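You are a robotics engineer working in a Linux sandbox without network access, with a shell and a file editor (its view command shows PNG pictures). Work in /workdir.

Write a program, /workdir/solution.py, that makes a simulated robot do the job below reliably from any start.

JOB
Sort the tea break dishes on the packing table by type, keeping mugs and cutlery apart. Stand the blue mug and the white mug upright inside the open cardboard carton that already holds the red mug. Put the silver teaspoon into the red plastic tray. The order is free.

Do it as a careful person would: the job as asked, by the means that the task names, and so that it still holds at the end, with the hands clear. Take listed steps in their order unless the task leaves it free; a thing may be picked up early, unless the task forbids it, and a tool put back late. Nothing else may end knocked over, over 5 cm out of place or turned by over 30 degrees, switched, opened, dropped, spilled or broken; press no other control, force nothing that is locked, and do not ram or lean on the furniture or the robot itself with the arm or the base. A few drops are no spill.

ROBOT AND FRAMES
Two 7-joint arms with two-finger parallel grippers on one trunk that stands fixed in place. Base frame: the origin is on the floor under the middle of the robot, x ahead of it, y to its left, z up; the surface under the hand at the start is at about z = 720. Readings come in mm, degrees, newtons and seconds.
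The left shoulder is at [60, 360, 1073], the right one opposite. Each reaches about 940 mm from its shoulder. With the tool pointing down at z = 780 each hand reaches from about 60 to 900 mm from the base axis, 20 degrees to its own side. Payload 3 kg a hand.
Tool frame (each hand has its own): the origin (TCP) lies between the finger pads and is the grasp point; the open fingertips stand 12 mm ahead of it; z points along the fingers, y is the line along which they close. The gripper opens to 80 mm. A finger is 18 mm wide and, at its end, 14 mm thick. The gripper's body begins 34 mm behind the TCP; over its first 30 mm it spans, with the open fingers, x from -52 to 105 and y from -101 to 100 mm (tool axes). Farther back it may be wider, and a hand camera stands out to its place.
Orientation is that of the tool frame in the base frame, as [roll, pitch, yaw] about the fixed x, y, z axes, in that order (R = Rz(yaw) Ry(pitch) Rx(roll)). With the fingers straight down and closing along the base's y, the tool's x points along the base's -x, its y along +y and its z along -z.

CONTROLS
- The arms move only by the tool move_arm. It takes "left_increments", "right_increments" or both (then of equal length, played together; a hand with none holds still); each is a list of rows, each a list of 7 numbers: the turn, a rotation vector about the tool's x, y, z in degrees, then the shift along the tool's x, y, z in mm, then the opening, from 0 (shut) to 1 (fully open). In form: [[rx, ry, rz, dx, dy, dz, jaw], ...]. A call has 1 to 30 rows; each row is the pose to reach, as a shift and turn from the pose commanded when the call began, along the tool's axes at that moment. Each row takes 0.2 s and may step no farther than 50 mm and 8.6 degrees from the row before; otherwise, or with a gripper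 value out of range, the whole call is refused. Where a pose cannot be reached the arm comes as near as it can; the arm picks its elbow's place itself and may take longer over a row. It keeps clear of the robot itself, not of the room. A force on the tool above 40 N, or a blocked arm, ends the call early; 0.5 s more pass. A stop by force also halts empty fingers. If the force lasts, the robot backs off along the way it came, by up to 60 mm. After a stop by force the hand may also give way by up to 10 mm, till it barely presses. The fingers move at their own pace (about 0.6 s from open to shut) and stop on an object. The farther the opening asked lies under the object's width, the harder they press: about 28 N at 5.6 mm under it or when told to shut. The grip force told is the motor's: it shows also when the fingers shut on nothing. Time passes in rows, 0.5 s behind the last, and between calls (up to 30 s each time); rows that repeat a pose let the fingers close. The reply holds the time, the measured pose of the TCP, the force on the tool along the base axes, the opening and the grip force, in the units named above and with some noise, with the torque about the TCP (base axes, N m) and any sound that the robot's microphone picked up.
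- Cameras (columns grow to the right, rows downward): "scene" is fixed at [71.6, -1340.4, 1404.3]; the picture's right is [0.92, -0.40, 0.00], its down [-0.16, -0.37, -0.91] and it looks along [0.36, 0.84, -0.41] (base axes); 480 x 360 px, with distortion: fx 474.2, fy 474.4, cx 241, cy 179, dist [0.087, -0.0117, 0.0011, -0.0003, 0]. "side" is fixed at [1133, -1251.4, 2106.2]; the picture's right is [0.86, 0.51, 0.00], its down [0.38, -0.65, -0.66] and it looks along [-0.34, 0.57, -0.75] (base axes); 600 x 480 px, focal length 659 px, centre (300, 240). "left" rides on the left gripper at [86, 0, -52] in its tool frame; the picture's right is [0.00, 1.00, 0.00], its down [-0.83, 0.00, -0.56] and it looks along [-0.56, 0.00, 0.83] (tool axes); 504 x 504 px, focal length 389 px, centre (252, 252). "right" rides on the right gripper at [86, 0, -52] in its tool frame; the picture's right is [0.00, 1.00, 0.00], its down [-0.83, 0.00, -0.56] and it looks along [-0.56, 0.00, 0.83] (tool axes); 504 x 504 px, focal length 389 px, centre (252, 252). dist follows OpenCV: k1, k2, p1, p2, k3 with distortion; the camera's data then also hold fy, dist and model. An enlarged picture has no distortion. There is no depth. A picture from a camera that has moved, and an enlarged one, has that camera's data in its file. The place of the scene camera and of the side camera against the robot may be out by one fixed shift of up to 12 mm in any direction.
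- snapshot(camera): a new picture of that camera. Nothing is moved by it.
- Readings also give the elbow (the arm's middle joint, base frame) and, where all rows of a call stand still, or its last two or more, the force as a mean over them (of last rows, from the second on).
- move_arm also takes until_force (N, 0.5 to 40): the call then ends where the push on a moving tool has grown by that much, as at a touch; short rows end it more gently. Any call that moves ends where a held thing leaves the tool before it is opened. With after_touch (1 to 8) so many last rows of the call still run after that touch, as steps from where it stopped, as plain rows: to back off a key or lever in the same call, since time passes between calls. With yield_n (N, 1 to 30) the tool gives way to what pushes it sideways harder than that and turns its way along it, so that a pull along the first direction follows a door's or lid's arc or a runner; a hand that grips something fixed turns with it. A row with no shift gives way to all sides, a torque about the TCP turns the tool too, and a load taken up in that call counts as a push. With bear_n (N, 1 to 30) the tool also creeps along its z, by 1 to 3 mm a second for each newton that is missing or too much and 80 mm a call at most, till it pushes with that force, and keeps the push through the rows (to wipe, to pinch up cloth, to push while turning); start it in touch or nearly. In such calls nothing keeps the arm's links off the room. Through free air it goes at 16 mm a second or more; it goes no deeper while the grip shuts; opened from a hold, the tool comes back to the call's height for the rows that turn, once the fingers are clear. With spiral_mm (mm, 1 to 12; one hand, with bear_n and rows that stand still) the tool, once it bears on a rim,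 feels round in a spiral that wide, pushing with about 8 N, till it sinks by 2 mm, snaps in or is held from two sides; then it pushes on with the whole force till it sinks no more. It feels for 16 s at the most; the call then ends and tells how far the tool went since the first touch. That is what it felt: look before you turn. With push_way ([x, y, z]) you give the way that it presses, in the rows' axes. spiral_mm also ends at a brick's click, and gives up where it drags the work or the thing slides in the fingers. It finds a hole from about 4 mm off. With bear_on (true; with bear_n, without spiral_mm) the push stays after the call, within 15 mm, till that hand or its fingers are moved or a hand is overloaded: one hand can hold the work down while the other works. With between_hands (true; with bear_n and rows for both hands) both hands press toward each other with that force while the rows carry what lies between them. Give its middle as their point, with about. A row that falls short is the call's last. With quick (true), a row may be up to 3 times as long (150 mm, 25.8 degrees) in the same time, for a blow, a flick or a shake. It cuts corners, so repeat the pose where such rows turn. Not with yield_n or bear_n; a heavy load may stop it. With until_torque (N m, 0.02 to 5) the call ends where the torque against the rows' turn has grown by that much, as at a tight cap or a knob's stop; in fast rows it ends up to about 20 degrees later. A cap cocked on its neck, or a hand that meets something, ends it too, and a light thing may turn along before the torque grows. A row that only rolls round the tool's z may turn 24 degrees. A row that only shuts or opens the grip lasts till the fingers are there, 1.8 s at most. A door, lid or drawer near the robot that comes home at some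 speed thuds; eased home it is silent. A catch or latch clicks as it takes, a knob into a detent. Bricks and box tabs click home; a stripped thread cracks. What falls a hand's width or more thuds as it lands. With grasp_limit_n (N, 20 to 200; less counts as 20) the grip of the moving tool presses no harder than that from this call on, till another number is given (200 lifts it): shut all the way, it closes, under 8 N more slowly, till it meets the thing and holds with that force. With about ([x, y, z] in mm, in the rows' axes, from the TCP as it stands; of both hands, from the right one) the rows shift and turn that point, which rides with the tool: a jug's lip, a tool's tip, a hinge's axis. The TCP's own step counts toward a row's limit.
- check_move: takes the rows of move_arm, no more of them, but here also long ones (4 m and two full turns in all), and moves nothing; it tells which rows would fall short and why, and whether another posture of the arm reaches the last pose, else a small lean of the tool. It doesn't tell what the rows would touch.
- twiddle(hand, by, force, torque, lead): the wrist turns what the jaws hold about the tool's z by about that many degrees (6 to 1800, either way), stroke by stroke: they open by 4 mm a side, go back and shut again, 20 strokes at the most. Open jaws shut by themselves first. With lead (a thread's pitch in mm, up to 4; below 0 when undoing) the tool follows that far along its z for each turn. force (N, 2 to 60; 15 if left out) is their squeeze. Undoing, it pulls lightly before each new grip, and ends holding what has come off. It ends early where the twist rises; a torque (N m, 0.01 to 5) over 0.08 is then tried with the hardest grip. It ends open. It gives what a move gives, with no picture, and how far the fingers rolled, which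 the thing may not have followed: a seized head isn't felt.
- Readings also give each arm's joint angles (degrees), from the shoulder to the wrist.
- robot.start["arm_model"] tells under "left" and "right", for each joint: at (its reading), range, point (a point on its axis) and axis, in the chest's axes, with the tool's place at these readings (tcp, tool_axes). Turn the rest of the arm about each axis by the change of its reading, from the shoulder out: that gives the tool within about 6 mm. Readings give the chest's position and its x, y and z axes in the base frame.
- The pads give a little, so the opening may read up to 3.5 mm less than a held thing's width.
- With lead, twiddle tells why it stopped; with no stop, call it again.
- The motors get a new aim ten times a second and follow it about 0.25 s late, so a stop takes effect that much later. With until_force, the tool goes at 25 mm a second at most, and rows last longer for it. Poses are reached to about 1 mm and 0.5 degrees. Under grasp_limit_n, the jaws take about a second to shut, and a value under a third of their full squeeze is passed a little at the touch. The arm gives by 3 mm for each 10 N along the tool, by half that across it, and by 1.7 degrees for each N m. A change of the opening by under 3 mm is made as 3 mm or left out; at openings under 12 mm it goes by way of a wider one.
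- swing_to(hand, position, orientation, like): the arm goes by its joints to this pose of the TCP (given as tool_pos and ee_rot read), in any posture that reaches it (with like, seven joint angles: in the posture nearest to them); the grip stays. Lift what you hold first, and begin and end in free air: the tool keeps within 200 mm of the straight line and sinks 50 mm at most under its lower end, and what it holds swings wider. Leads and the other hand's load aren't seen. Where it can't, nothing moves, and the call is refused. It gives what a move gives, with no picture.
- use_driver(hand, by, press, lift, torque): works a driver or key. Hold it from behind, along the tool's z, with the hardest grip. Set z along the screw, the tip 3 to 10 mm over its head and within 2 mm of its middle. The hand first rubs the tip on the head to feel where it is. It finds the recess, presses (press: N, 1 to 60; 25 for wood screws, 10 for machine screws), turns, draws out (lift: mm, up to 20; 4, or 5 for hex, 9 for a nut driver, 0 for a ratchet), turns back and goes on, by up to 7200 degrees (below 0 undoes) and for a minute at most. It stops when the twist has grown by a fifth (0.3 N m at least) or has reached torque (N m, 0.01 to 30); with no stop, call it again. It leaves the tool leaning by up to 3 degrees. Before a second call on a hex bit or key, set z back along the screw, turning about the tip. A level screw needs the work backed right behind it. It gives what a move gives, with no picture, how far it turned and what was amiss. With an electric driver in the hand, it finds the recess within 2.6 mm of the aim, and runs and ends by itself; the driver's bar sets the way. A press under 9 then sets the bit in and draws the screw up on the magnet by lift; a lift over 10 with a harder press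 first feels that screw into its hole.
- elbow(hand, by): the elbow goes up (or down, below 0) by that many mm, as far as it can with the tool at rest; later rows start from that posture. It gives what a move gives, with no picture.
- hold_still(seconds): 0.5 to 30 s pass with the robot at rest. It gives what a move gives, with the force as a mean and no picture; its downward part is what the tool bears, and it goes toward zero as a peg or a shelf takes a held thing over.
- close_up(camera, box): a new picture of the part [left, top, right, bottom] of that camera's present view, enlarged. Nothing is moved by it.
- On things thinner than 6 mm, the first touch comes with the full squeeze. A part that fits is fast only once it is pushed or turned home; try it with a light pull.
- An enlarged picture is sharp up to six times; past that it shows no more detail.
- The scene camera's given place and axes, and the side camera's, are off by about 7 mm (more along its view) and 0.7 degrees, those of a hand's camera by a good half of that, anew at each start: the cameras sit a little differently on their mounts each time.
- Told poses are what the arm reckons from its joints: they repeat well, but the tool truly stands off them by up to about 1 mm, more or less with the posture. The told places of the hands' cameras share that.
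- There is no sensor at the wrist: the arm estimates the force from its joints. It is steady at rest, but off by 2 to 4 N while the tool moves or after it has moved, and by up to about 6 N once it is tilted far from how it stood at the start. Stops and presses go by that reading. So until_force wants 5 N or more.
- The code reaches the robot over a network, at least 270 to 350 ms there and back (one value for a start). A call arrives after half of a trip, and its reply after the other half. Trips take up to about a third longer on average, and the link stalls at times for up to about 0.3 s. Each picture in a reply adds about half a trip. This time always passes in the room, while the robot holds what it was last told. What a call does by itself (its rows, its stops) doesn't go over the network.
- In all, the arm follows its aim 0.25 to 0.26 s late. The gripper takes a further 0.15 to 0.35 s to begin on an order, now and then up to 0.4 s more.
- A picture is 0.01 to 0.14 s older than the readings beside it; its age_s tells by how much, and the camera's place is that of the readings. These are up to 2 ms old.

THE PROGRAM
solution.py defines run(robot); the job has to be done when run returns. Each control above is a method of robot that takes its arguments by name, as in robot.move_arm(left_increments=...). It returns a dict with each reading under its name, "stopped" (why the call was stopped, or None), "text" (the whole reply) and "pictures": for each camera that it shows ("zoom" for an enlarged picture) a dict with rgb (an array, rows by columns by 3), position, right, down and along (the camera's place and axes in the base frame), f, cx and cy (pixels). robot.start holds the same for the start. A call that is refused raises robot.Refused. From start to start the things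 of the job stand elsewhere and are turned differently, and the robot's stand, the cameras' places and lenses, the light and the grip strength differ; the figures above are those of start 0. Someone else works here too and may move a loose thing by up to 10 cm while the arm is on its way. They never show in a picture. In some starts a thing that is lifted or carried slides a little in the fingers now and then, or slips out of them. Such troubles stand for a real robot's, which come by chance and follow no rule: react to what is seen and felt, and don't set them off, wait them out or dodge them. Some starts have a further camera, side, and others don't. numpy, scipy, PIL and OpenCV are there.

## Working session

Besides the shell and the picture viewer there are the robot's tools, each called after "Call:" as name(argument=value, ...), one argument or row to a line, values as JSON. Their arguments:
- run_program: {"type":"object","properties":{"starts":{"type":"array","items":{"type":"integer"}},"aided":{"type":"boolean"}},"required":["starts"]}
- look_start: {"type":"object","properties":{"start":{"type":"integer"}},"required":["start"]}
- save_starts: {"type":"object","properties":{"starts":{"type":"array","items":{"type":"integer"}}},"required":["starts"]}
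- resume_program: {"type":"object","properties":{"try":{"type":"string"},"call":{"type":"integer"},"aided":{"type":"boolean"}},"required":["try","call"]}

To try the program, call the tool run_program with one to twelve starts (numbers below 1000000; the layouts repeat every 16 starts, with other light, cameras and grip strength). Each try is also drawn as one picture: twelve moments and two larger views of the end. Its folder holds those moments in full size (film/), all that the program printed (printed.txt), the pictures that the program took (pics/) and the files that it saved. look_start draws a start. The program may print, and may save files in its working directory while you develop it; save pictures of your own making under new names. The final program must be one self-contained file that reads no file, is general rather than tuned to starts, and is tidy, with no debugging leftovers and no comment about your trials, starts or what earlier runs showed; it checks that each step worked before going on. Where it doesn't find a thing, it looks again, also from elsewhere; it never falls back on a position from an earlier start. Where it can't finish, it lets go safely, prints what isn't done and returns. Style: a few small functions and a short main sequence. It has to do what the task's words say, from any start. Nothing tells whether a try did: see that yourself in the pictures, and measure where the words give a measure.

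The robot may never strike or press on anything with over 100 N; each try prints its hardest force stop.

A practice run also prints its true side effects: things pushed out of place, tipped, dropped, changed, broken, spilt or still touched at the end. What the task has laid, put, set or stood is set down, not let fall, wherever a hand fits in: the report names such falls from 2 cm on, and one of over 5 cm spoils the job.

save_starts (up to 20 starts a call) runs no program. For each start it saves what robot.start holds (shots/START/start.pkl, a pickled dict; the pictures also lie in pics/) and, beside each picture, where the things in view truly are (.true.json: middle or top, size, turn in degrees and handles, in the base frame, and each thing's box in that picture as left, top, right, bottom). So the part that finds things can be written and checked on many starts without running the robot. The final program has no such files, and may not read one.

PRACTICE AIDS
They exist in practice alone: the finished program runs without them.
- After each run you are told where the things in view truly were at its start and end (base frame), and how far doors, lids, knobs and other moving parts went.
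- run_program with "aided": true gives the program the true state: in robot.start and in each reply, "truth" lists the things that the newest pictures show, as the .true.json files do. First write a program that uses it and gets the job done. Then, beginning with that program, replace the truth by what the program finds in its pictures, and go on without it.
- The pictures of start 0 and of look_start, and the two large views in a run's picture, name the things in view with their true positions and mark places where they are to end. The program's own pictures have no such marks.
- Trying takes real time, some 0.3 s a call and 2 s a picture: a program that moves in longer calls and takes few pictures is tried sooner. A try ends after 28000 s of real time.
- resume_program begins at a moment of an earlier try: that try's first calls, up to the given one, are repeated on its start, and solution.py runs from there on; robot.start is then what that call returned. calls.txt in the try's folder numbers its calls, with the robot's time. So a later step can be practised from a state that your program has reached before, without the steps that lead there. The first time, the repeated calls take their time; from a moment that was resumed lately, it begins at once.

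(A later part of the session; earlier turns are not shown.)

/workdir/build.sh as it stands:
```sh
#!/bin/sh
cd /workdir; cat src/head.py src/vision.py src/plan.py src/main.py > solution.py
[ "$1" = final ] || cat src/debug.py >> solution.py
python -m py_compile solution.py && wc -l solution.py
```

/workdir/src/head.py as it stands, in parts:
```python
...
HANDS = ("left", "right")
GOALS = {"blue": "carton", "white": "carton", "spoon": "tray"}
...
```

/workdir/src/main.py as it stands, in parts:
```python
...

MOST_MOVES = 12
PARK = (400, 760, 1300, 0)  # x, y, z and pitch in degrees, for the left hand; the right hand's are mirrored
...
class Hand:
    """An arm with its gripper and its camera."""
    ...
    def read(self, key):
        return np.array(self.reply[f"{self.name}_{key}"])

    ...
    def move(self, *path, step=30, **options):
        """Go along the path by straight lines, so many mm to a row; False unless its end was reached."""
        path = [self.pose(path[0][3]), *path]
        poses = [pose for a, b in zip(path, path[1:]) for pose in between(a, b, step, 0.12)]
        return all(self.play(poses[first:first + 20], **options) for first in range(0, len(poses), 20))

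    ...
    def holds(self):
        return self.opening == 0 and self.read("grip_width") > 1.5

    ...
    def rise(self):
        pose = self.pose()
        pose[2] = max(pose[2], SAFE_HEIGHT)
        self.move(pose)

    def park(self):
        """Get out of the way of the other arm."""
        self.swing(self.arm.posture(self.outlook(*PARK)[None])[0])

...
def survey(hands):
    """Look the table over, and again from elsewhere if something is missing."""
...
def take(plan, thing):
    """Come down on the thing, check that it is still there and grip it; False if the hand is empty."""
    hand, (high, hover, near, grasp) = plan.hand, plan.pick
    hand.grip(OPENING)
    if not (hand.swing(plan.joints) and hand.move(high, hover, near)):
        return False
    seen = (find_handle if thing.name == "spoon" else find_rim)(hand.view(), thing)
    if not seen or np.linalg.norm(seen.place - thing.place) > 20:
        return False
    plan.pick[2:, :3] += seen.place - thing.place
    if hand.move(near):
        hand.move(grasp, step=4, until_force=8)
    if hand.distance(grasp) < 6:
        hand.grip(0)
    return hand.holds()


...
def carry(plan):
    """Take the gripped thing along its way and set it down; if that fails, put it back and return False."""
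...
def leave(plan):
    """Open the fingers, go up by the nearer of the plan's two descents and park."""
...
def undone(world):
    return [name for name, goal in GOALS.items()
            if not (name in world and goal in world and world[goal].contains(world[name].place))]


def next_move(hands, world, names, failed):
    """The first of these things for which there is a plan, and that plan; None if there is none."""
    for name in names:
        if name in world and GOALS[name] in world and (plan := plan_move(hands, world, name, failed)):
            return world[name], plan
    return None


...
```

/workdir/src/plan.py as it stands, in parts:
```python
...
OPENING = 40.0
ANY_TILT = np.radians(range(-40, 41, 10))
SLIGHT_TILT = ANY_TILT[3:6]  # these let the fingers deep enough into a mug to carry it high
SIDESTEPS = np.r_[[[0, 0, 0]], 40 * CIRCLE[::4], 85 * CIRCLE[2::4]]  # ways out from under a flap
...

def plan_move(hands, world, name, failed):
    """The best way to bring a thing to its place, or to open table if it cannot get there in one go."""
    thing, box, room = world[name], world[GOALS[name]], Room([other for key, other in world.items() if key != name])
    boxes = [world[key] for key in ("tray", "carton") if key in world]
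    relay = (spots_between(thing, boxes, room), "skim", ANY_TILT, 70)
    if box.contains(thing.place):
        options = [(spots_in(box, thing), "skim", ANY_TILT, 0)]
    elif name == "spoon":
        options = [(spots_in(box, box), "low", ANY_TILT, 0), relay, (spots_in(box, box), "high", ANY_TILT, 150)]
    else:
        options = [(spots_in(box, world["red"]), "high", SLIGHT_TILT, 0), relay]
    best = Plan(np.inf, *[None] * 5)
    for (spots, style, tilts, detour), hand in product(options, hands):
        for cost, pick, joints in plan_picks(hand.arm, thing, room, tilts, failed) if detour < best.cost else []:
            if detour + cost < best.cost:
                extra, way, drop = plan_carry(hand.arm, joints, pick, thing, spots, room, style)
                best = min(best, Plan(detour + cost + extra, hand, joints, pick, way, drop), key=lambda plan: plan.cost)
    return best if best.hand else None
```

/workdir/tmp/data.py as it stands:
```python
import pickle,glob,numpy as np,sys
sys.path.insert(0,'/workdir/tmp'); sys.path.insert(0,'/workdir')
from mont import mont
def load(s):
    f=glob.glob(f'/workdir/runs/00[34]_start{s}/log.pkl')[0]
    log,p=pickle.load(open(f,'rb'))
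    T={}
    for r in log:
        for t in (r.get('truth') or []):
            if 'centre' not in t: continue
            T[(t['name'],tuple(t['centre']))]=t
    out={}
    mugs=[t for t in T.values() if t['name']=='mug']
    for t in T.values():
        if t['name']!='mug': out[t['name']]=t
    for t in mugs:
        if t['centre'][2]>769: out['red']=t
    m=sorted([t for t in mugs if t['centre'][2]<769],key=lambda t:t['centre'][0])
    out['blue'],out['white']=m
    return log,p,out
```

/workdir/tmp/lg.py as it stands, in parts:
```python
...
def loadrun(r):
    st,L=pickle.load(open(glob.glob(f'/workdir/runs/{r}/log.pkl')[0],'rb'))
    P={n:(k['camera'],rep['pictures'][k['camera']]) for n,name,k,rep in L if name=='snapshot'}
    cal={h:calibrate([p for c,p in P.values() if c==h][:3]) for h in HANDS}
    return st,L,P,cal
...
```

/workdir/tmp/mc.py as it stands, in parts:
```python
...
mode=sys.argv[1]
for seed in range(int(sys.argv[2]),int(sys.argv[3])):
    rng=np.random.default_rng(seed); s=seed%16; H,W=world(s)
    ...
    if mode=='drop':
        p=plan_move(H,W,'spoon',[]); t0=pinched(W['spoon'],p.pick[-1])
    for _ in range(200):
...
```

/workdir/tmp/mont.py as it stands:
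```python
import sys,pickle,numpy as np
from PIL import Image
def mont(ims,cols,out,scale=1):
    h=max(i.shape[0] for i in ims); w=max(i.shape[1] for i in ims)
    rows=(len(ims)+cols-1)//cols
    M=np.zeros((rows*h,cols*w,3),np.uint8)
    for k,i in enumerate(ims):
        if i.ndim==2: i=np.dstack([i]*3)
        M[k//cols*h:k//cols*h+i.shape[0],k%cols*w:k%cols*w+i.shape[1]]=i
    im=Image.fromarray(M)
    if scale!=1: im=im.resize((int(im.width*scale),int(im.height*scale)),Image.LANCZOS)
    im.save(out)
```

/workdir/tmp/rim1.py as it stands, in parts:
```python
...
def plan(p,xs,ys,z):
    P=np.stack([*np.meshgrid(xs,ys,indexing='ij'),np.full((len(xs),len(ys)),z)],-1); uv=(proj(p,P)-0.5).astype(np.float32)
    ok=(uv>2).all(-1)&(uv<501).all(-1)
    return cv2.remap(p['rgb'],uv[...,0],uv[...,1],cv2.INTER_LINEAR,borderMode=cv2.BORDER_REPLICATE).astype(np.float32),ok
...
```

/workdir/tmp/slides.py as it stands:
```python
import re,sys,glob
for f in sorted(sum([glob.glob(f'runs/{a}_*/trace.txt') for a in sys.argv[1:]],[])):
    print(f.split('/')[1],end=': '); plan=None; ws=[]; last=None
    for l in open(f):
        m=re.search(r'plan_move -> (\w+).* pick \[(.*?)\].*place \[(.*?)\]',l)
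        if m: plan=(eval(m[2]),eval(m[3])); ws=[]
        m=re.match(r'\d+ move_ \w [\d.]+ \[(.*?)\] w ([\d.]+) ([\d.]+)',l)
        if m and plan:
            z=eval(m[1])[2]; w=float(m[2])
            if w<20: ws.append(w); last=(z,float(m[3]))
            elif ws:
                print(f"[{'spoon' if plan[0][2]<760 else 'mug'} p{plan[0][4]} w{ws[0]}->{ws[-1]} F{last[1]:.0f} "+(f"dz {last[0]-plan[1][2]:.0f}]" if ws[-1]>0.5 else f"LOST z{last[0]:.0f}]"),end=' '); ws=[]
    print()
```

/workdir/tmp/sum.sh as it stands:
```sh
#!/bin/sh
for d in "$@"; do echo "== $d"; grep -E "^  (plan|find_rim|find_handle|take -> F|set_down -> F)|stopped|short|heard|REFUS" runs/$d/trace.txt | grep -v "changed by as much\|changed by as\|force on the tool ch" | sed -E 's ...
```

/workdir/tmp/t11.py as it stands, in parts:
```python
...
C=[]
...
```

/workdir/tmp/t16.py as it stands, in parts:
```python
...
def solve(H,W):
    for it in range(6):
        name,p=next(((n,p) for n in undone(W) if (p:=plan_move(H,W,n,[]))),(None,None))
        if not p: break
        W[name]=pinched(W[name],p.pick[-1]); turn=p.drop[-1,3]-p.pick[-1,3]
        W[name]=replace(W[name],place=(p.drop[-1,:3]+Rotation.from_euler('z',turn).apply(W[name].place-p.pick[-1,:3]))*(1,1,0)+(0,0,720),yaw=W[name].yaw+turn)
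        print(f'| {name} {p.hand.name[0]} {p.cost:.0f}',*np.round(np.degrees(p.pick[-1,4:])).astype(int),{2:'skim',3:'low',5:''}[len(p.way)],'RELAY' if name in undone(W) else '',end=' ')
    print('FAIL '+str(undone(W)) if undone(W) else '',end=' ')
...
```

Call:
run_program(
  starts=[4,9,5,10,11,15],
)

```text
start 4: the program ran to its end; ended at 371 s after 143 calls; force stops 0; side effects: none; picture: runs/012_start4/film.png
truly, at the start (base frame, mm): mug middle [362.0, -108.0, 767.0], turned 1.0 degrees; open carton top [520.0, 440.0, 724.0], turned -98.0 degrees; mug middle [470.0, 30.0, 767.0], turned -159.0 degrees; teaspoon middle [300.0, 130.0, 727.0], turned -90.0 degrees; reject tray top [540.0, -464.0, 724.0], turned 34.0 degrees; wide carton second end flap middle [483.0, 178.0, 941.0], turned to 135.3 degrees (shut 0.0, open 120.0); wide carton first long flap middle [333.0, 466.0, 957.0], turned to 120.1 degrees (shut 0.0, open 120.0); shallow carton first long flap middle [730.0, -221.0, 897.0], turned to 160.6 degrees (shut 0.0, open 120.0); wide carton middle [520.0, 440.0, 805.0], turned -98.0 degrees; wide carton second long flap middle [741.0, 409.0, 904.0], turned to 170.7 degrees (shut 0.0, open 120.0); reject tray middle [540.0, -464.0, 755.0], turned 34.0 degrees; mug middle [586.0, 534.0, 771.0], turned -90.0 degrees
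truly, at the end (base frame, mm): mug middle [514.0, 454.0, 771.0], turned 109.0 degrees; open carton top [520.0, 440.0, 724.0], turned -98.0 degrees; mug middle [552.0, 320.0, 771.0], turned -53.0 degrees; teaspoon middle [532.0, -465.0, 731.0], turned -13.0 degrees; reject tray top [540.0, -464.0, 724.0], turned 34.0 degrees; wide carton first end flap middle [557.0, 701.0, 941.0], turned to 135.3 degrees (shut 0.0, open 120.0)
truly, parts that move: wide carton second end flap turns from 0 (shut) to 120 (open) degrees: 135.3 at the start, 135.3 to 135.3 on the way, 135.3 at the end; wide carton first long flap turns from 0 (shut) to 120 (open) degrees: 120.1 at the start, 120.1 to 120.2 on the way, 120.2 at the end; shallow carton first long flap turns from 0 (shut) to 120 (open) degrees: 160.6 at the start, 160.6 to 160.6 on the way, 160.6 at the end; wide carton second long flap turns from 0 (shut) to 120 (open) degrees: 170.7 at the start, 170.7 to 170.8 on the way, 170.8 at the end; wide carton first end flap turns from 0 (shut) to 120 (open) degrees: 135.3 at the start, 135.3 to 135.3 on the way, 135.3 at the end; shallow carton second end flap turns from 0 (shut) to 120 (open) degrees: 150.4 at the start, 150.4 to 150.4 on the way, 150.4 at the end
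Not done: []

start 9: the program ran to its end; ended at 297 s after 116 calls; force stops 0; side effects: none; picture: runs/012_start9/film.png
truly, at the start (base frame, mm): mug middle [384.0, 8.0, 767.0], turned 109.0 degrees; open carton top [570.0, 481.0, 724.0], turned -98.0 degrees; mug middle [538.0, 41.0, 767.0], turned -114.0 degrees; teaspoon middle [350.0, 171.0, 727.0], turned -90.0 degrees; reject tray top [548.0, -452.0, 724.0], turned -34.0 degrees; wide carton second end flap middle [533.0, 220.0, 941.0], turned to 135.3 degrees (shut 0.0, open 120.0); wide carton first long flap middle [383.0, 507.0, 957.0], turned to 120.1 degrees (shut 0.0, open 120.0); shallow carton first long flap middle [780.0, -180.0, 897.0], turned to 160.6 degrees (shut 0.0, open 120.0); wide carton middle [570.0, 481.0, 805.0], turned -98.0 degrees; wide carton second long flap middle [791.0, 450.0, 904.0], turned to 170.7 degrees (shut 0.0, open 120.0); reject tray middle [548.0, -452.0, 755.0], turned -34.0 degrees; mug middle [636.0, 575.0, 771.0], turned -90.0 degrees
truly, at the end (base frame, mm): mug middle [563.0, 491.0, 771.0], turned 108.0 degrees; open carton top [570.0, 481.0, 724.0], turned -98.0 degrees; mug middle [532.0, 371.0, 771.0], turned -42.0 degrees; teaspoon middle [550.0, -437.0, 731.0], turned -78.0 degrees; reject tray top [548.0, -452.0, 724.0], turned -34.0 degrees; wide carton first end flap middle [607.0, 742.0, 941.0], turned to 135.3 degrees (shut 0.0, open 120.0); wide carton first long flap middle [383.0, 507.0, 957.0], turned to 120.2 degrees (shut 0.0, open 120.0)
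truly, parts that move: wide carton second end flap turns from 0 (shut) to 120 (open) degrees: 135.3 at the start, 135.3 to 135.3 on the way, 135.3 at the end; wide carton first long flap turns from 0 (shut) to 120 (open) degrees: 120.1 at the start, 120.1 to 120.2 on the way, 120.2 at the end; shallow carton first long flap turns from 0 (shut) to 120 (open) degrees: 160.6 at the start, 160.6 to 160.6 on the way, 160.6 at the end; wide carton second long flap turns from 0 (shut) to 120 (open) degrees: 170.7 at the start, 170.7 to 170.8 on the way, 170.8 at the end; wide carton first end flap turns from 0 (shut) to 120 (open) degrees: 135.3 at the start, 135.3 to 135.3 on the way, 135.3 at the end; shallow carton second end flap turns from 0 (shut) to 120 (open) degrees: 150.4 at the start, 150.4 to 150.4 on the way, 150.4 at the end
Not done: []

start 5: the program ran to its end; ended at 612 s after 248 calls; force stops 0; side effects: none; picture: runs/012_start5/film.png
truly, at the start (base frame, mm): mug middle [407.0, -37.0, 767.0], turned 96.0 degrees; open carton top [520.0, 292.0, 724.0], turned -98.0 degrees; mug middle [515.0, -230.0, 767.0], turned 134.0 degrees; teaspoon middle [310.0, -110.0, 727.0], turned 94.0 degrees; reject tray top [359.0, -475.0, 724.0], turned -1.0 degrees; wide carton second end flap middle [483.0, 31.0, 941.0], turned to 135.3 degrees (shut 0.0, open 120.0); wide carton first long flap middle [333.0, 318.0, 957.0], turned to 120.1 degrees (shut 0.0, open 120.0); shallow carton first long flap middle [730.0, -369.0, 897.0], turned to 160.6 degrees (shut 0.0, open 120.0); reject tray middle [359.0, -475.0, 755.0], turned -1.0 degrees; wide carton middle [520.0, 292.0, 805.0], turned -98.0 degrees; wide carton second long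 flap middle [741.0, 261.0, 904.0], turned to 170.7 degrees (shut 0.0, open 120.0)
truly, at the end (base frame, mm): mug middle [521.0, 275.0, 771.0], turned 68.0 degrees; open carton top [520.0, 292.0, 724.0], turned -98.0 degrees; mug middle [550.0, 144.0, 771.0], turned -28.0 degrees; teaspoon middle [358.0, -470.0, 731.0], turned -26.0 degrees; reject tray top [359.0, -475.0, 724.0], turned -1.0 degrees; wide carton first end flap middle [557.0, 553.0, 941.0], turned to 135.3 degrees (shut 0.0, open 120.0)
truly, parts that move: wide carton second end flap turns from 0 (shut) to 120 (open) degrees: 135.3 at the start, 135.3 to 135.3 on the way, 135.3 at the end; wide carton first long flap turns from 0 (shut) to 120 (open) degrees: 120.1 at the start, 120.1 to 120.2 on the way, 120.2 at the end; shallow carton first long flap turns from 0 (shut) to 120 (open) degrees: 160.6 at the start, 160.6 to 160.6 on the way, 160.6 at the end; wide carton second long flap turns from 0 (shut) to 120 (open) degrees: 170.7 at the start, 170.7 to 170.8 on the way, 170.8 at the end; wide carton first end flap turns from 0 (shut) to 120 (open) degrees: 135.3 at the start, 135.3 to 135.3 on the way, 135.3 at the end
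Not done: []

start 10: the program ran to its end; ended at 502 s after 193 calls; force stops 1, the hardest at 40 N; side effects: none; picture: runs/012_start10/film.png
truly, at the start (base frame, mm): mug middle [335.0, -356.0, 767.0], turned 9.0 degrees; mug middle [530.0, -88.0, 767.0], turned 99.0 degrees; teaspoon middle [375.0, -106.0, 727.0], turned 38.0 degrees; reject tray top [321.0, -655.0, 724.0], turned -6.0 degrees; wide carton second end flap middle [483.0, -24.0, 941.0], turned to 135.3 degrees (shut 0.0, open 120.0); wide carton second long flap middle [741.0, 206.0, 904.0], turned to 170.7 degrees (shut 0.0, open 120.0); shallow carton first long flap middle [730.0, -424.0, 897.0], turned to 160.6 degrees (shut 0.0, open 120.0); reject tray middle [321.0, -655.0, 755.0], turned -6.0 degrees; wide carton middle [520.0, 237.0, 805.0], turned -98.0 degrees; shallow carton first end flap middle [973.0, -179.0, 905.0], turned to 150.4 degrees (shut 0.0, open 120.0); wide carton first long flap middle [333.0, 263.0, 957.0], turned to 120.1 degrees (shut 0.0, open 120.0); mug middle [586.0, 331.0, 771.0], turned -90.0 degrees
truly, at the end (base frame, mm): mug middle [502.0, 238.0, 771.0], turned 176.0 degrees; open carton top [520.0, 237.0, 724.0], turned -98.0 degrees; mug middle [485.0, 141.0, 771.0], turned -171.0 degrees; teaspoon middle [304.0, -635.0, 731.0], turned 129.0 degrees; reject tray top [321.0, -655.0, 724.0], turned -6.0 degrees
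truly, parts that move: wide carton second end flap turns from 0 (shut) to 120 (open) degrees: 135.3 at the start, 135.3 to 135.3 on the way, 135.3 at the end; wide carton second long flap turns from 0 (shut) to 120 (open) degrees: 170.7 at the start, 170.7 to 170.8 on the way, 170.8 at the end; shallow carton first long flap turns from 0 (shut) to 120 (open) degrees: 160.6 at the start, 160.6 to 160.6 on the way, 160.6 at the end; shallow carton first end flap turns from 0 (shut) to 120 (open) degrees: 150.4 at the start, 150.4 to 150.4 on the way, 150.4 at the end; wide carton first long flap turns from 0 (shut) to 120 (open) degrees: 120.1 at the start, 120.1 to 120.2 on the way, 120.2 at the end; wide carton first end flap turns from 0 (shut) to 120 (open) degrees: 135.3 at the start, 135.3 to 135.3 on the way, 135.3 at the end
Not done: []

start 11: the program ran to its end; ended at 780 s after 312 calls; force stops 0; side effects: none; picture: runs/012_start11/film.png
truly, at the start (base frame, mm): mug middle [504.0, -263.0, 767.0], turned -179.0 degrees; open carton top [635.0, 280.0, 724.0], turned -98.0 degrees; mug middle [691.0, -51.0, 767.0], turned 6.0 degrees; teaspoon middle [342.0, -57.0, 727.0], turned 85.0 degrees; reject tray top [632.0, -591.0, 724.0], turned -121.0 degrees; wide carton second end flap middle [598.0, 19.0, 941.0], turned to 135.3 degrees (shut 0.0, open 120.0); wide carton first long flap middle [448.0, 306.0, 957.0], turned to 120.1 degrees (shut 0.0, open 120.0); wide carton middle [635.0, 280.0, 805.0], turned -98.0 degrees; shallow carton first long flap middle [845.0, -381.0, 897.0], turned to 160.6 degrees (shut 0.0, open 120.0); wide carton second long flap middle [856.0, 249.0, 904.0], turned to 170.7 degrees (shut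 0.0, open 120.0); reject tray middle [632.0, -591.0, 755.0], turned -121.0 degrees
truly, at the end (base frame, mm): mug middle [650.0, 215.0, 771.0], turned 176.0 degrees; open carton top [635.0, 280.0, 724.0], turned -98.0 degrees; mug middle [598.0, 398.0, 771.0], turned 151.0 degrees; teaspoon middle [630.0, -566.0, 731.0], turned 103.0 degrees; reject tray top [632.0, -591.0, 724.0], turned -121.0 degrees
truly, parts that move: wide carton second end flap turns from 0 (shut) to 120 (open) degrees: 135.3 at the start, 135.3 to 135.3 on the way, 135.3 at the end; wide carton first long flap turns from 0 (shut) to 120 (open) degrees: 120.1 at the start, 120.1 to 120.2 on the way, 120.2 at the end; shallow carton first long flap turns from 0 (shut) to 120 (open) degrees: 160.6 at the start, 160.6 to 160.6 on the way, 160.6 at the end; wide carton second long flap turns from 0 (shut) to 120 (open) degrees: 170.7 at the start, 170.7 to 170.8 on the way, 170.8 at the end; wide carton first end flap turns from 0 (shut) to 120 (open) degrees: 135.3 at the start, 135.3 to 135.3 on the way, 135.3 at the end; shallow carton first end flap turns from 0 (shut) to 120 (open) degrees: 150.4 at the start, 150.4 to 150.4 on the way, 150.4 at the end; shallow carton second end flap turns from 0 (shut) to 120 (open) degrees: 150.4 at the start, 150.4 to 150.4 on the way, 150.4 at the end
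Not done: []

start 15: the program ran to its end; ended at 371 s after 143 calls; force stops 0; side effects: none; picture: runs/012_start15/film.png
truly, at the start (base frame, mm): mug middle [352.0, -89.0, 767.0], turned -75.0 degrees; open carton top [570.0, 376.0, 724.0], turned -98.0 degrees; mug middle [539.0, 5.0, 767.0], turned -47.0 degrees; teaspoon middle [374.0, 16.0, 727.0], turned -11.0 degrees; reject tray top [616.0, -444.0, 724.0], turned 55.0 degrees; wide carton second end flap middle [533.0, 114.0, 941.0], turned to 135.3 degrees (shut 0.0, open 120.0); wide carton first long flap middle [383.0, 402.0, 957.0], turned to 120.1 degrees (shut 0.0, open 120.0); wide carton middle [570.0, 376.0, 805.0], turned -98.0 degrees; wide carton second long flap middle [791.0, 345.0, 904.0], turned to 170.7 degrees (shut 0.0, open 120.0); shallow carton first long flap middle [780.0, -285.0, 897.0], turned to 160.6 degrees (shut 0.0, open 120.0); mug middle [636.0, 470.0, 771.0], turned -90.0 degrees; reject tray middle [616.0, -444.0, 755.0], turned 55.0 degrees; wide carton first end flap middle [607.0, 637.0, 941.0], turned to 135.3 degrees (shut 0.0, open 120.0)
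truly, at the end (base frame, mm): mug middle [586.0, 372.0, 771.0], turned -11.0 degrees; open carton top [570.0, 376.0, 724.0], turned -98.0 degrees; mug middle [607.0, 264.0, 771.0], turned -18.0 degrees; teaspoon middle [626.0, -426.0, 731.0], turned 9.0 degrees; reject tray top [616.0, -444.0, 724.0], turned 55.0 degrees; wide carton first end flap middle [607.0, 637.0, 941.0], turned to 135.3 degrees (shut 0.0, open 120.0)
truly, parts that move: wide carton second end flap turns from 0 (shut) to 120 (open) degrees: 135.3 at the start, 135.3 to 135.3 on the way, 135.3 at the end; wide carton first long flap turns from 0 (shut) to 120 (open) degrees: 120.1 at the start, 120.1 to 120.2 on the way, 120.2 at the end; wide carton second long flap turns from 0 (shut) to 120 (open) degrees: 170.7 at the start, 170.7 to 170.8 on the way, 170.8 at the end; shallow carton first long flap turns from 0 (shut) to 120 (open) degrees: 160.6 at the start, 160.6 to 160.6 on the way, 160.6 at the end; wide carton first end flap turns from 0 (shut) to 120 (open) degrees: 135.3 at the start, 135.3 to 135.3 on the way, 135.3 at the end; shallow carton second end flap turns from 0 (shut) to 120 (open) degrees: 150.4 at the start, 150.4 to 150.4 on the way, 150.4 at the end
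Not done: []
```

```bash
cd /workdir; python tmp/slides.py 012; tmp/sum.sh 012_start10 012_start11 012_start5 | cut -c1-130 | sed 's/  plan_move -> //; s/  find_[a-z]* ->/  seen/'; for f in drop spoon white blue; do echo $f $(wc -l < tmp/mc_$f.txt) $(grep -c FAIL tmp/mc_$f.txt); grep -E "FAIL|Error" tmp/mc_$f.txt | cut -c1-110; done
```

```text
012_start10: [mug p-30 w6.5->6.5 F25 dz 2] [mug p0 w5.0->4.3 F25 dz 8] [mug p-10 w6.1->5.9 F25 dz 8] [spoon p-10 w5.6->5.6 F24 dz 0] [spoon p10 w6.5->6.5 F25 dz 0] 
012_start11: [mug p0 w4.6->4.3 F42 dz 12] [mug p30 w6.2->6.2 F42 dz 1] [mug p0 w5.5->4.3 F42 dz 3] [spoon p0 w6.2->0.0 F32 LOST z793] [spoon p0 w6.5->0.0 F32 LOST z843] [spoon p0 w6.5->0.0 F33 LOST z793] [spoon p0 w6.5->6.5 F42 dz -0] 
012_start15: [mug p0 w5.6->5.6 F27 dz 1] [mug p10 w5.6->5.6 F26 dz 2] [mug p0 w4.5->4.3 F26 dz 2] [spoon p20 w5.6->5.6 F26 dz 0] 
012_start4: [mug p0 w6.0->6.0 F32 dz 2] [mug p0 w5.4->5.4 F32 dz 13] [mug p0 w5.1->4.5 F32 dz 2] [spoon p-10 w4.8->4.8 F32 dz -0] 
012_start5: [mug p-10 w6.0->5.2 F27 dz 3] [mug p0 w4.8->4.6 F27 dz 8] [mug p0 w4.8->4.8 F27 dz 1] [spoon p10 w6.4->6.4 F28 dz -0] [spoon p20 w6.0->0.0 F21 LOST z838] [spoon p20 w5.6->0.0 F21 LOST z840] [spoon p10 w6.0->0.0 F22 LOST z792] [spoon p20 w5.6->5.6 F27 dz 1] 
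012_start9: [mug p0 w5.8->5.5 F41 dz 1] [mug p0 w4.6->4.4 F42 dz 2] [spoon p-20 w5.5->5.1 F42 dz 2] 
== 012_start10
left cost 33 way 5 pick [328, -323, 786, -21, 0, 0] place [534, 201, 790, 22, 0, 0]
  seen None
  take -> False
left cost 116 way 2 pick [301, -396, 800, 219, -30, 0] place [361, -311, 800, 225, -30, 0]
  seen blue[326, -426]@9
left cost 17 way 5 pick [360, -306, 786, 216, 0, 0] place [533, 206, 790, 382, 0, 0]
68 swing_to REFUSED it found no way there; nothing moved
  seen blue[386, -339]@6
right cost 74 way 5 pick [555, -133, 791, 402, -10, 0] place [535, 160, 795, 487, -10, 0]
  seen white[530, -110]@102
right cost 133 way 2 pick [367, -110, 734, 402, -10, 0] place [421, -322, 734, 540, -10, 0]
  seen spoon[378, -100]@-138
141 move_ r 374.3 [366.4, -110.2, 734.6] w 40.0 0.0 stopped in row 16 (right hand): the force on the tool passed its limit at 4
right cost 54 way 3 pick [432, -316, 734, 0, 10, 0] place [316, -653, 738, -51, 10, 0]
  seen spoon[402, -318]@0
== 012_start11
left cost 18 way 5 pick [505, -228, 786, 390, 0, 0] place [653, 245, 790, 382, 0, 0]
  seen blue[523, -262]@-180
right cost 122 way 2 pick [640, -55, 805, 96, -40, 0] place [572, -259, 805, 105, -40, 0]
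  seen white[673, -74]@6
  take -> False
right cost 123 way 2 pick [647, -73, 800, 306, 30, 0] place [575, -267, 800, 300, 30, 0]
  seen white[672, -52]@6
left cost 73 way 5 pick [578, -224, 786, 231, 0, 0] place [627, 358, 790, 382, 0, 0]
  seen white[607, -250]@6
right cost 58 way 3 pick [345, -76, 733, 450, 0, 0] place [635, -589, 737, 463, 0, 0]
  seen spoon[340, -46]@-90
155 move_ r 395.3 [344.9, -75.9, 793.3] w 0.0 32.0 stopped in row 3 (right hand): the held thing left the tool; the commanded 
172 swing_to REFUSED it found no way there; nothing moved
right cost 58 way 3 pick [345, -82, 733, 450, 0, 0] place [635, -589, 737, 464, 0, 0]
  seen spoon[341, -52]@-90
198 move_ r 499.3 [456.6, -278.9, 842.8] w 0.0 32.2 stopped in row 10 (right hand): the held thing left the tool; the commanded he
right cost 51 way 3 pick [450, -262, 733, 456, 0, 0] place [635, -589, 737, 463, 0, 0]
  seen spoon[441, -233]@-84
237 move_ r 596.7 [449.4, -262.6, 792.9] w 0.0 32.7 stopped in row 3 (right hand): the held thing left the tool; the commanded 
right cost 49 way 3 pick [456, -267, 733, 462, 0, 0] place [635, -589, 737, 463, 0, 0]
  seen spoon[445, -239]@-78
== 012_start5
right cost 45 way 5 pick [436, -70, 791, 426, -10, 0] place [535, 231, 795, 397, -10, 0]
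  seen blue[408, -57]@96
right cost 85 way 2 pick [531, -278, 786, 375, 0, 0] place [504, -204, 786, 390, 0, 0]
  seen white[524, -246]@135
right cost 70 way 5 pick [519, -189, 786, 426, 0, 0] place [508, 175, 790, 592, 0, 0]
  seen white[489, -180]@156
left cost 96 way 2 pick [306, -133, 734, 276, 10, 0] place [358, -221, 734, 270, 10, 0]
  seen spoon[308, -102]@-84
right cost 61 way 3 pick [354, -211, 735, 450, 20, 0] place [341, -469, 739, 329, 20, 0]
  seen spoon[358, -196]@-90
149 move_ r 373.0 [352.1, -220.2, 838.3] w 0.0 20.9 stopped in row 3 (right hand): the held thing left the tool; the commanded  he
right cost 60 way 3 pick [346, -199, 735, 444, 20, 0] place [341, -469, 739, 329, 20, 0]
  seen spoon[352, -184]@-96
176 move_ r 435.1 [349.1, -217.2, 839.9] w 0.0 21.0 stopped in row 4 (right hand): the held thing left the tool; the commanded  he
right cost 67 way 3 pick [408, -226, 734, 414, 10, 0] place [343, -487, 738, 404, 10, 0]
  seen spoon[423, -218]@-126
201 move_ r 496.3 [415.0, -217.3, 792.1] w 0.0 21.5 stopped in row 3 (right hand): the held thing left the tool; the commanded 
right cost 51 way 3 pick [404, -236, 735, 420, 20, 0] place [341, -469, 739, 329, 20, 0]
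  seen spoon[417, -226]@-120
drop 48 1
39 7 spoon [ 552. -349.] 0 FAIL ['spoon'] 
spoon 48 1
15 15 spoon [445. -30.] 144 | spoon r 89 0 0 skim RELAY | spoon l 82 0 0 skim RELAY | spoon r 83 0 0 skim RELA
white 48 3
3 3 white [534. -46.] -51 | spoon r 53 0 0 low  FAIL ['white'] 
27 11 white [622.  16.] 23 | spoon r 62 0 0 low  FAIL ['white'] 
35 3 white [615. -39.] -58 | spoon r 52 0 0 low  FAIL ['white'] 
blue 32 0
```

```bash
cd /workdir; sed -n '/^137 /,/^147 /p' runs/012_start10/trace.txt | cut -c1-200; python - <<'EOF'
import sys; sys.path.insert(0,'tmp')
from lg import *
st,L,P,cal=loadrun('012_start10')
for n,name,k,rep in L:
    if n==141: print(rep['text'][:900]); print(np.round(k['right_increments'][-3:],2))
st,L,P,cal=loadrun('012_start5')
for n,name,k,rep in L:
    if n==149: print(rep['text'][:400])
EOF
python tmp/lg.py 2 1 012_start10:139
```

```text
137 swing r 363.9 [427.1, -165.3, 1139.4] w 40.0 0.0 F [0.8, -0.3, 0.1] 
138 move_ r 368.5 [357.5, -115.7, 793.7] w 40.0 0.1 F [1.8, -0.2, -2.3] 
139 snap right
  find_handle -> spoon[378, -100]@-138 (0s)
140 move_ r 370.1 [359.0, -116.5, 793.7] w 40.0 0.1 F [1.8, -0.1, -2.2] 
141 move_ r 374.3 [366.4, -110.2, 734.6] w 40.0 0.0 F [-0.1, 0.0, -2.0] stopped in row 16 (right hand): the force on the tool passed its limit at 4
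142 move_ r 376.5 [366.4, -110.2, 734.6] w 5.6 25.1 F [0.1, -0.1, -1.9] 
  take -> True (43s)
143 move_ r 377.6 [366.5, -110.4, 753.5] w 5.6 25.0 F [0.8, -1.3, -1.9] 
144 move_ r 382.4 [418.4, -311.8, 754.0] w 5.6 25.3 F [0.7, 2.3, -1.3] 
145 move_ r 383.4 [420.6, -322.2, 753.3] w 5.6 24.4 F [1.4, -0.8, -1.0] 
146 move_ r 386.3 [420.6, -322.3, 734.3] w 5.6 24.4 F [1.1, 0.3, 1.4] stopped in row 10 (right hand): the force on the tool changed by as much as
  set_down -> True (6s)
147 move_ r 388.1 [420.7, -322.3, 734.3] w 39.6 0.1 F [1.1, 0.0, 1.0] 
t: 374.3
left_tool_pos: [401.2, 760.2, 1299.6]
left_ee_rot: [-179.8, 0.0, 179.8]
left_force: [0.7, -1.4, 0.4]
left_torque: [0.28, 0.2, -0.06]
left_grip_width: 79.9
left_gripper_force: 0.0
left_joint angles: [-73.3, -3.9, 22.5, 88.9, 1.6, 94.9, -50.9]
left_elbow: [106.0, 402.9, 1393.1]
right_tool_pos: [366.4, -110.2, 734.6]
right_ee_rot: [-180.0, 9.7, -137.8]
right_force: [-0.1, 0.0, -2.0]
right_torque: [-0.05, 0.05, 0.0]
right_grip_width: 40.0
right_gripper_force: 0.0
right_joint angles: [38.0, 28.0, 0.4, 156.4, -2.1, -14.2, -1.8]
right_elbow: [234.0, -222.9, 1313.0]
right joints allow a turn about the tool's z of: [200.0, -280.0]
chest position: [0.1, 0.0, 1073.0]
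chest axes: [[1.0, 0.0, -0.0001], [0.0, 1.0, 0.0], [0.0001, 0.0, 1.0]]
stops so far: 1, the hardest at 40 N
stopped in row 16 (right hand): the force on the tool passed its limit at 40 N (the readings are from after the stop);
[[-5.000e-02 -1.700e-01 -2.600e-01  1.500e-01 -3.500e-01  5.310e+01
   5.000e-01]
 [-5.000e-02 -1.900e-01 -2.800e-01  1.600e-01 -3.700e-01  5.689e+01
   5.000e-01]
 [-5.000e-02 -2.000e-01 -3.000e-01  1.700e-01 -4.000e-01  6.068e+01
   5.000e-01]]
t: 373.0
left_tool_pos: [400.0, 760.0, 1299.9]
left_ee_rot: [179.9, 0.2, 179.9]
left_force: [0.3, -0.9, -0.5]
left_torque: [0.02, 0.2, 0.01]
left_grip_width: 80.0
left_gripper_force: 0.1
left_joint angles: [-70.4, -4.3, 19.5, 89.5, 1.6, 94.4, -50.9]
left_elbow: [104.0, 401.0, 1393.9]
right_tool_pos: [352.1, -220.2, 838.3]
right_ee_rot: [179.9, -19.7, -109.3]
right_force: [0.7, 1.1, -1.2]
right_tor
```

View /workdir/tmp/a.png

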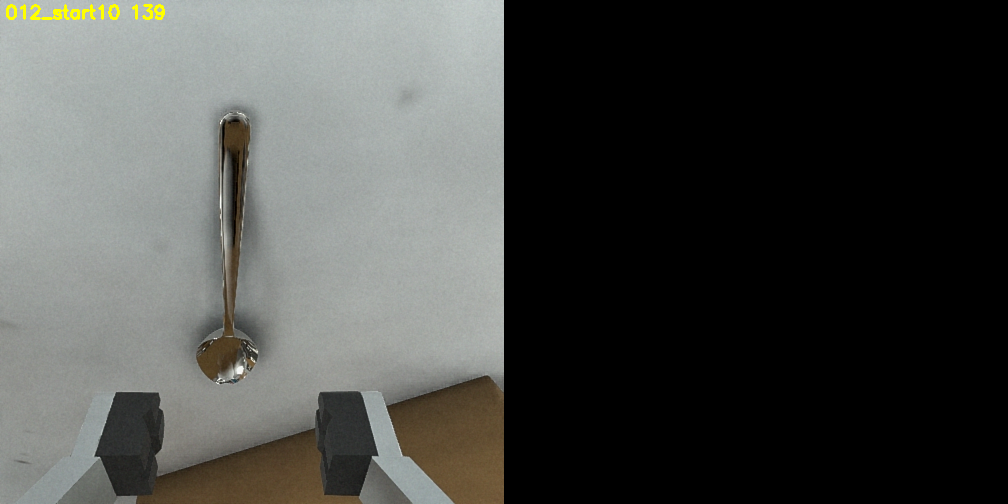

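```bash
cd /workdir; python - <<'EOF'
s=open('src/plan.py').read()
s=s.replace("ANY_TILT = np.radians(range(-40, 41, 10))\nSLIGHT_TILT = ANY_TILT[3:6]","ANY_TILT = np.radians(range(-60, 61, 10))\nSLIGHT_TILT = ANY_TILT[5:8]")
s=s.replace("def plan_move(hands, world, name, failed):","def plan_move(hands, world, name, failed, carried):")
s=s.replace('"skim", ANY_TILT, 70)','"skim", ANY_TILT, 70 * (1 + carried.count(name)))')
open('src/plan.py','w').write(s)
s=open('src/main.py').read()
s=s.replace("hand.move(grasp, step=4, until_force=8)","hand.move(grasp, step=2.5, until_force=8)").replace("MOST_MOVES = 12","MOST_MOVES = 20")
a=s.index("def next_move")
s=s[:a]+'''def sort_dishes(hands):
    """Move one thing at a time, looking the table over after each move; returns what was seen last."""
    failed, carried, slipped = [], [], set()
    for _ in range(MOST_MOVES):
        world = survey(hands)
        for name in [name for name in GOALS if name in undone(world) or name in slipped]:
            if name in world and GOALS[name] in world and (plan := plan_move(hands, world, name, failed, carried)):
                break
        else:
            return world
        if not take(plan, world[name]):
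            failed.append(plan.pick[-1])
        elif carry(plan):
            carried.append(name)
            slipped.discard(name)
        elif plan.hand.holds():
            failed.append(plan.pick[-1])
        else:
            slipped.add(name)
        leave(plan)
    return survey(hands)


def run(robot):
    hands = [Hand(robot, name) for name in HANDS]
    for hand in hands:
        hand.rise()
    for hand in hands[::-1]:
        hand.park()
    world = sort_dishes(hands)
    print("Not done:", undone(world))
'''
open('src/main.py','w').write(s)
s=open('tmp/t16.py').read()
s=s.replace("plan_move(H,W,n,[])","plan_move(H,W,n,[],C)").replace("    for it in range(6):","    C=[]\n    for it in range(6):").replace("        if not p: break\n","        if not p: break\n        C.append(name)\n")
open('tmp/t16.py','w').write(s)
s=open('tmp/mc.py').read()
s=s.replace("'spoon',[])","'spoon',[],[])").replace("range(int(sys.argv[2]),int(sys.argv[3]))","(range(int(sys.argv[2]),int(sys.argv[3])) if sys.argv[2]!='-' else map(int,sys.argv[3:]))")
open('tmp/mc.py','w').write(s)
EOF
export OMP_NUM_THREADS=1 OPENBLAS_NUM_THREADS=1; (python tmp/mc.py white - 3 27 35 > tmp/o0.txt 2>&1 &  (python tmp/mc.py spoon - 15;  python tmp/mc.py drop - 39) > tmp/o1.txt 2>&1; wait); cat tmp/o0.txt tmp/o1.txt; ./build.sh; cut -c1-150 tmp/mc_drop.txt | awk '{print $0}' | sed -E 's/^[0-9]+ //' | sort -t'|' -k2 | grep -E "r [0-9]{3}|RELAY" | head -30
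```

```text
3 3 white [534. -46.] -51 | white r 201 -60 0 skim RELAY | white r 45 0 0   | spoon r 52 0 0 low   
27 11 white [622.  16.] 23 | white r 227 -60 0 skim RELAY | white l 49 0 0   | spoon r 62 0 0 low   
35 3 white [615. -39.] -58 | white r 256 -60 0 skim RELAY | white r 49 0 0   | spoon r 52 0 0 low   
15 15 spoon [445. -30.] 144 | spoon r 89 0 0 skim RELAY | spoon r 95 0 0 low   
39 7 spoon [ 552. -349.] 0 FAIL ['spoon'] 
869 solution.py
15 spoon [ 410. -126.] 161 | spoon l 77 0 0 skim RELAY | spoon l 81 0 0 skim RELAY | spoon r 80 0 0 low   
1 spoon [ 354. -180.] 117 | spoon l 77 0 0 skim RELAY | spoon r 63 0 0 low   
13 spoon [ 415. -338.] 267 | spoon r 106 20 0 low   
11 spoon [ 580. -409.] 230 | spoon r 116 20 0 low   
13 spoon [ 437. -318.] 279 | spoon r 134 20 0 low   
11 spoon [ 564. -403.] 184 | spoon r 147 -10 0 low   
7 spoon [ 516. -306.] 3 | spoon r 177 20 0 low   
7 spoon [ 515. -343.] -13 | spoon r 215 20 0 low   
```

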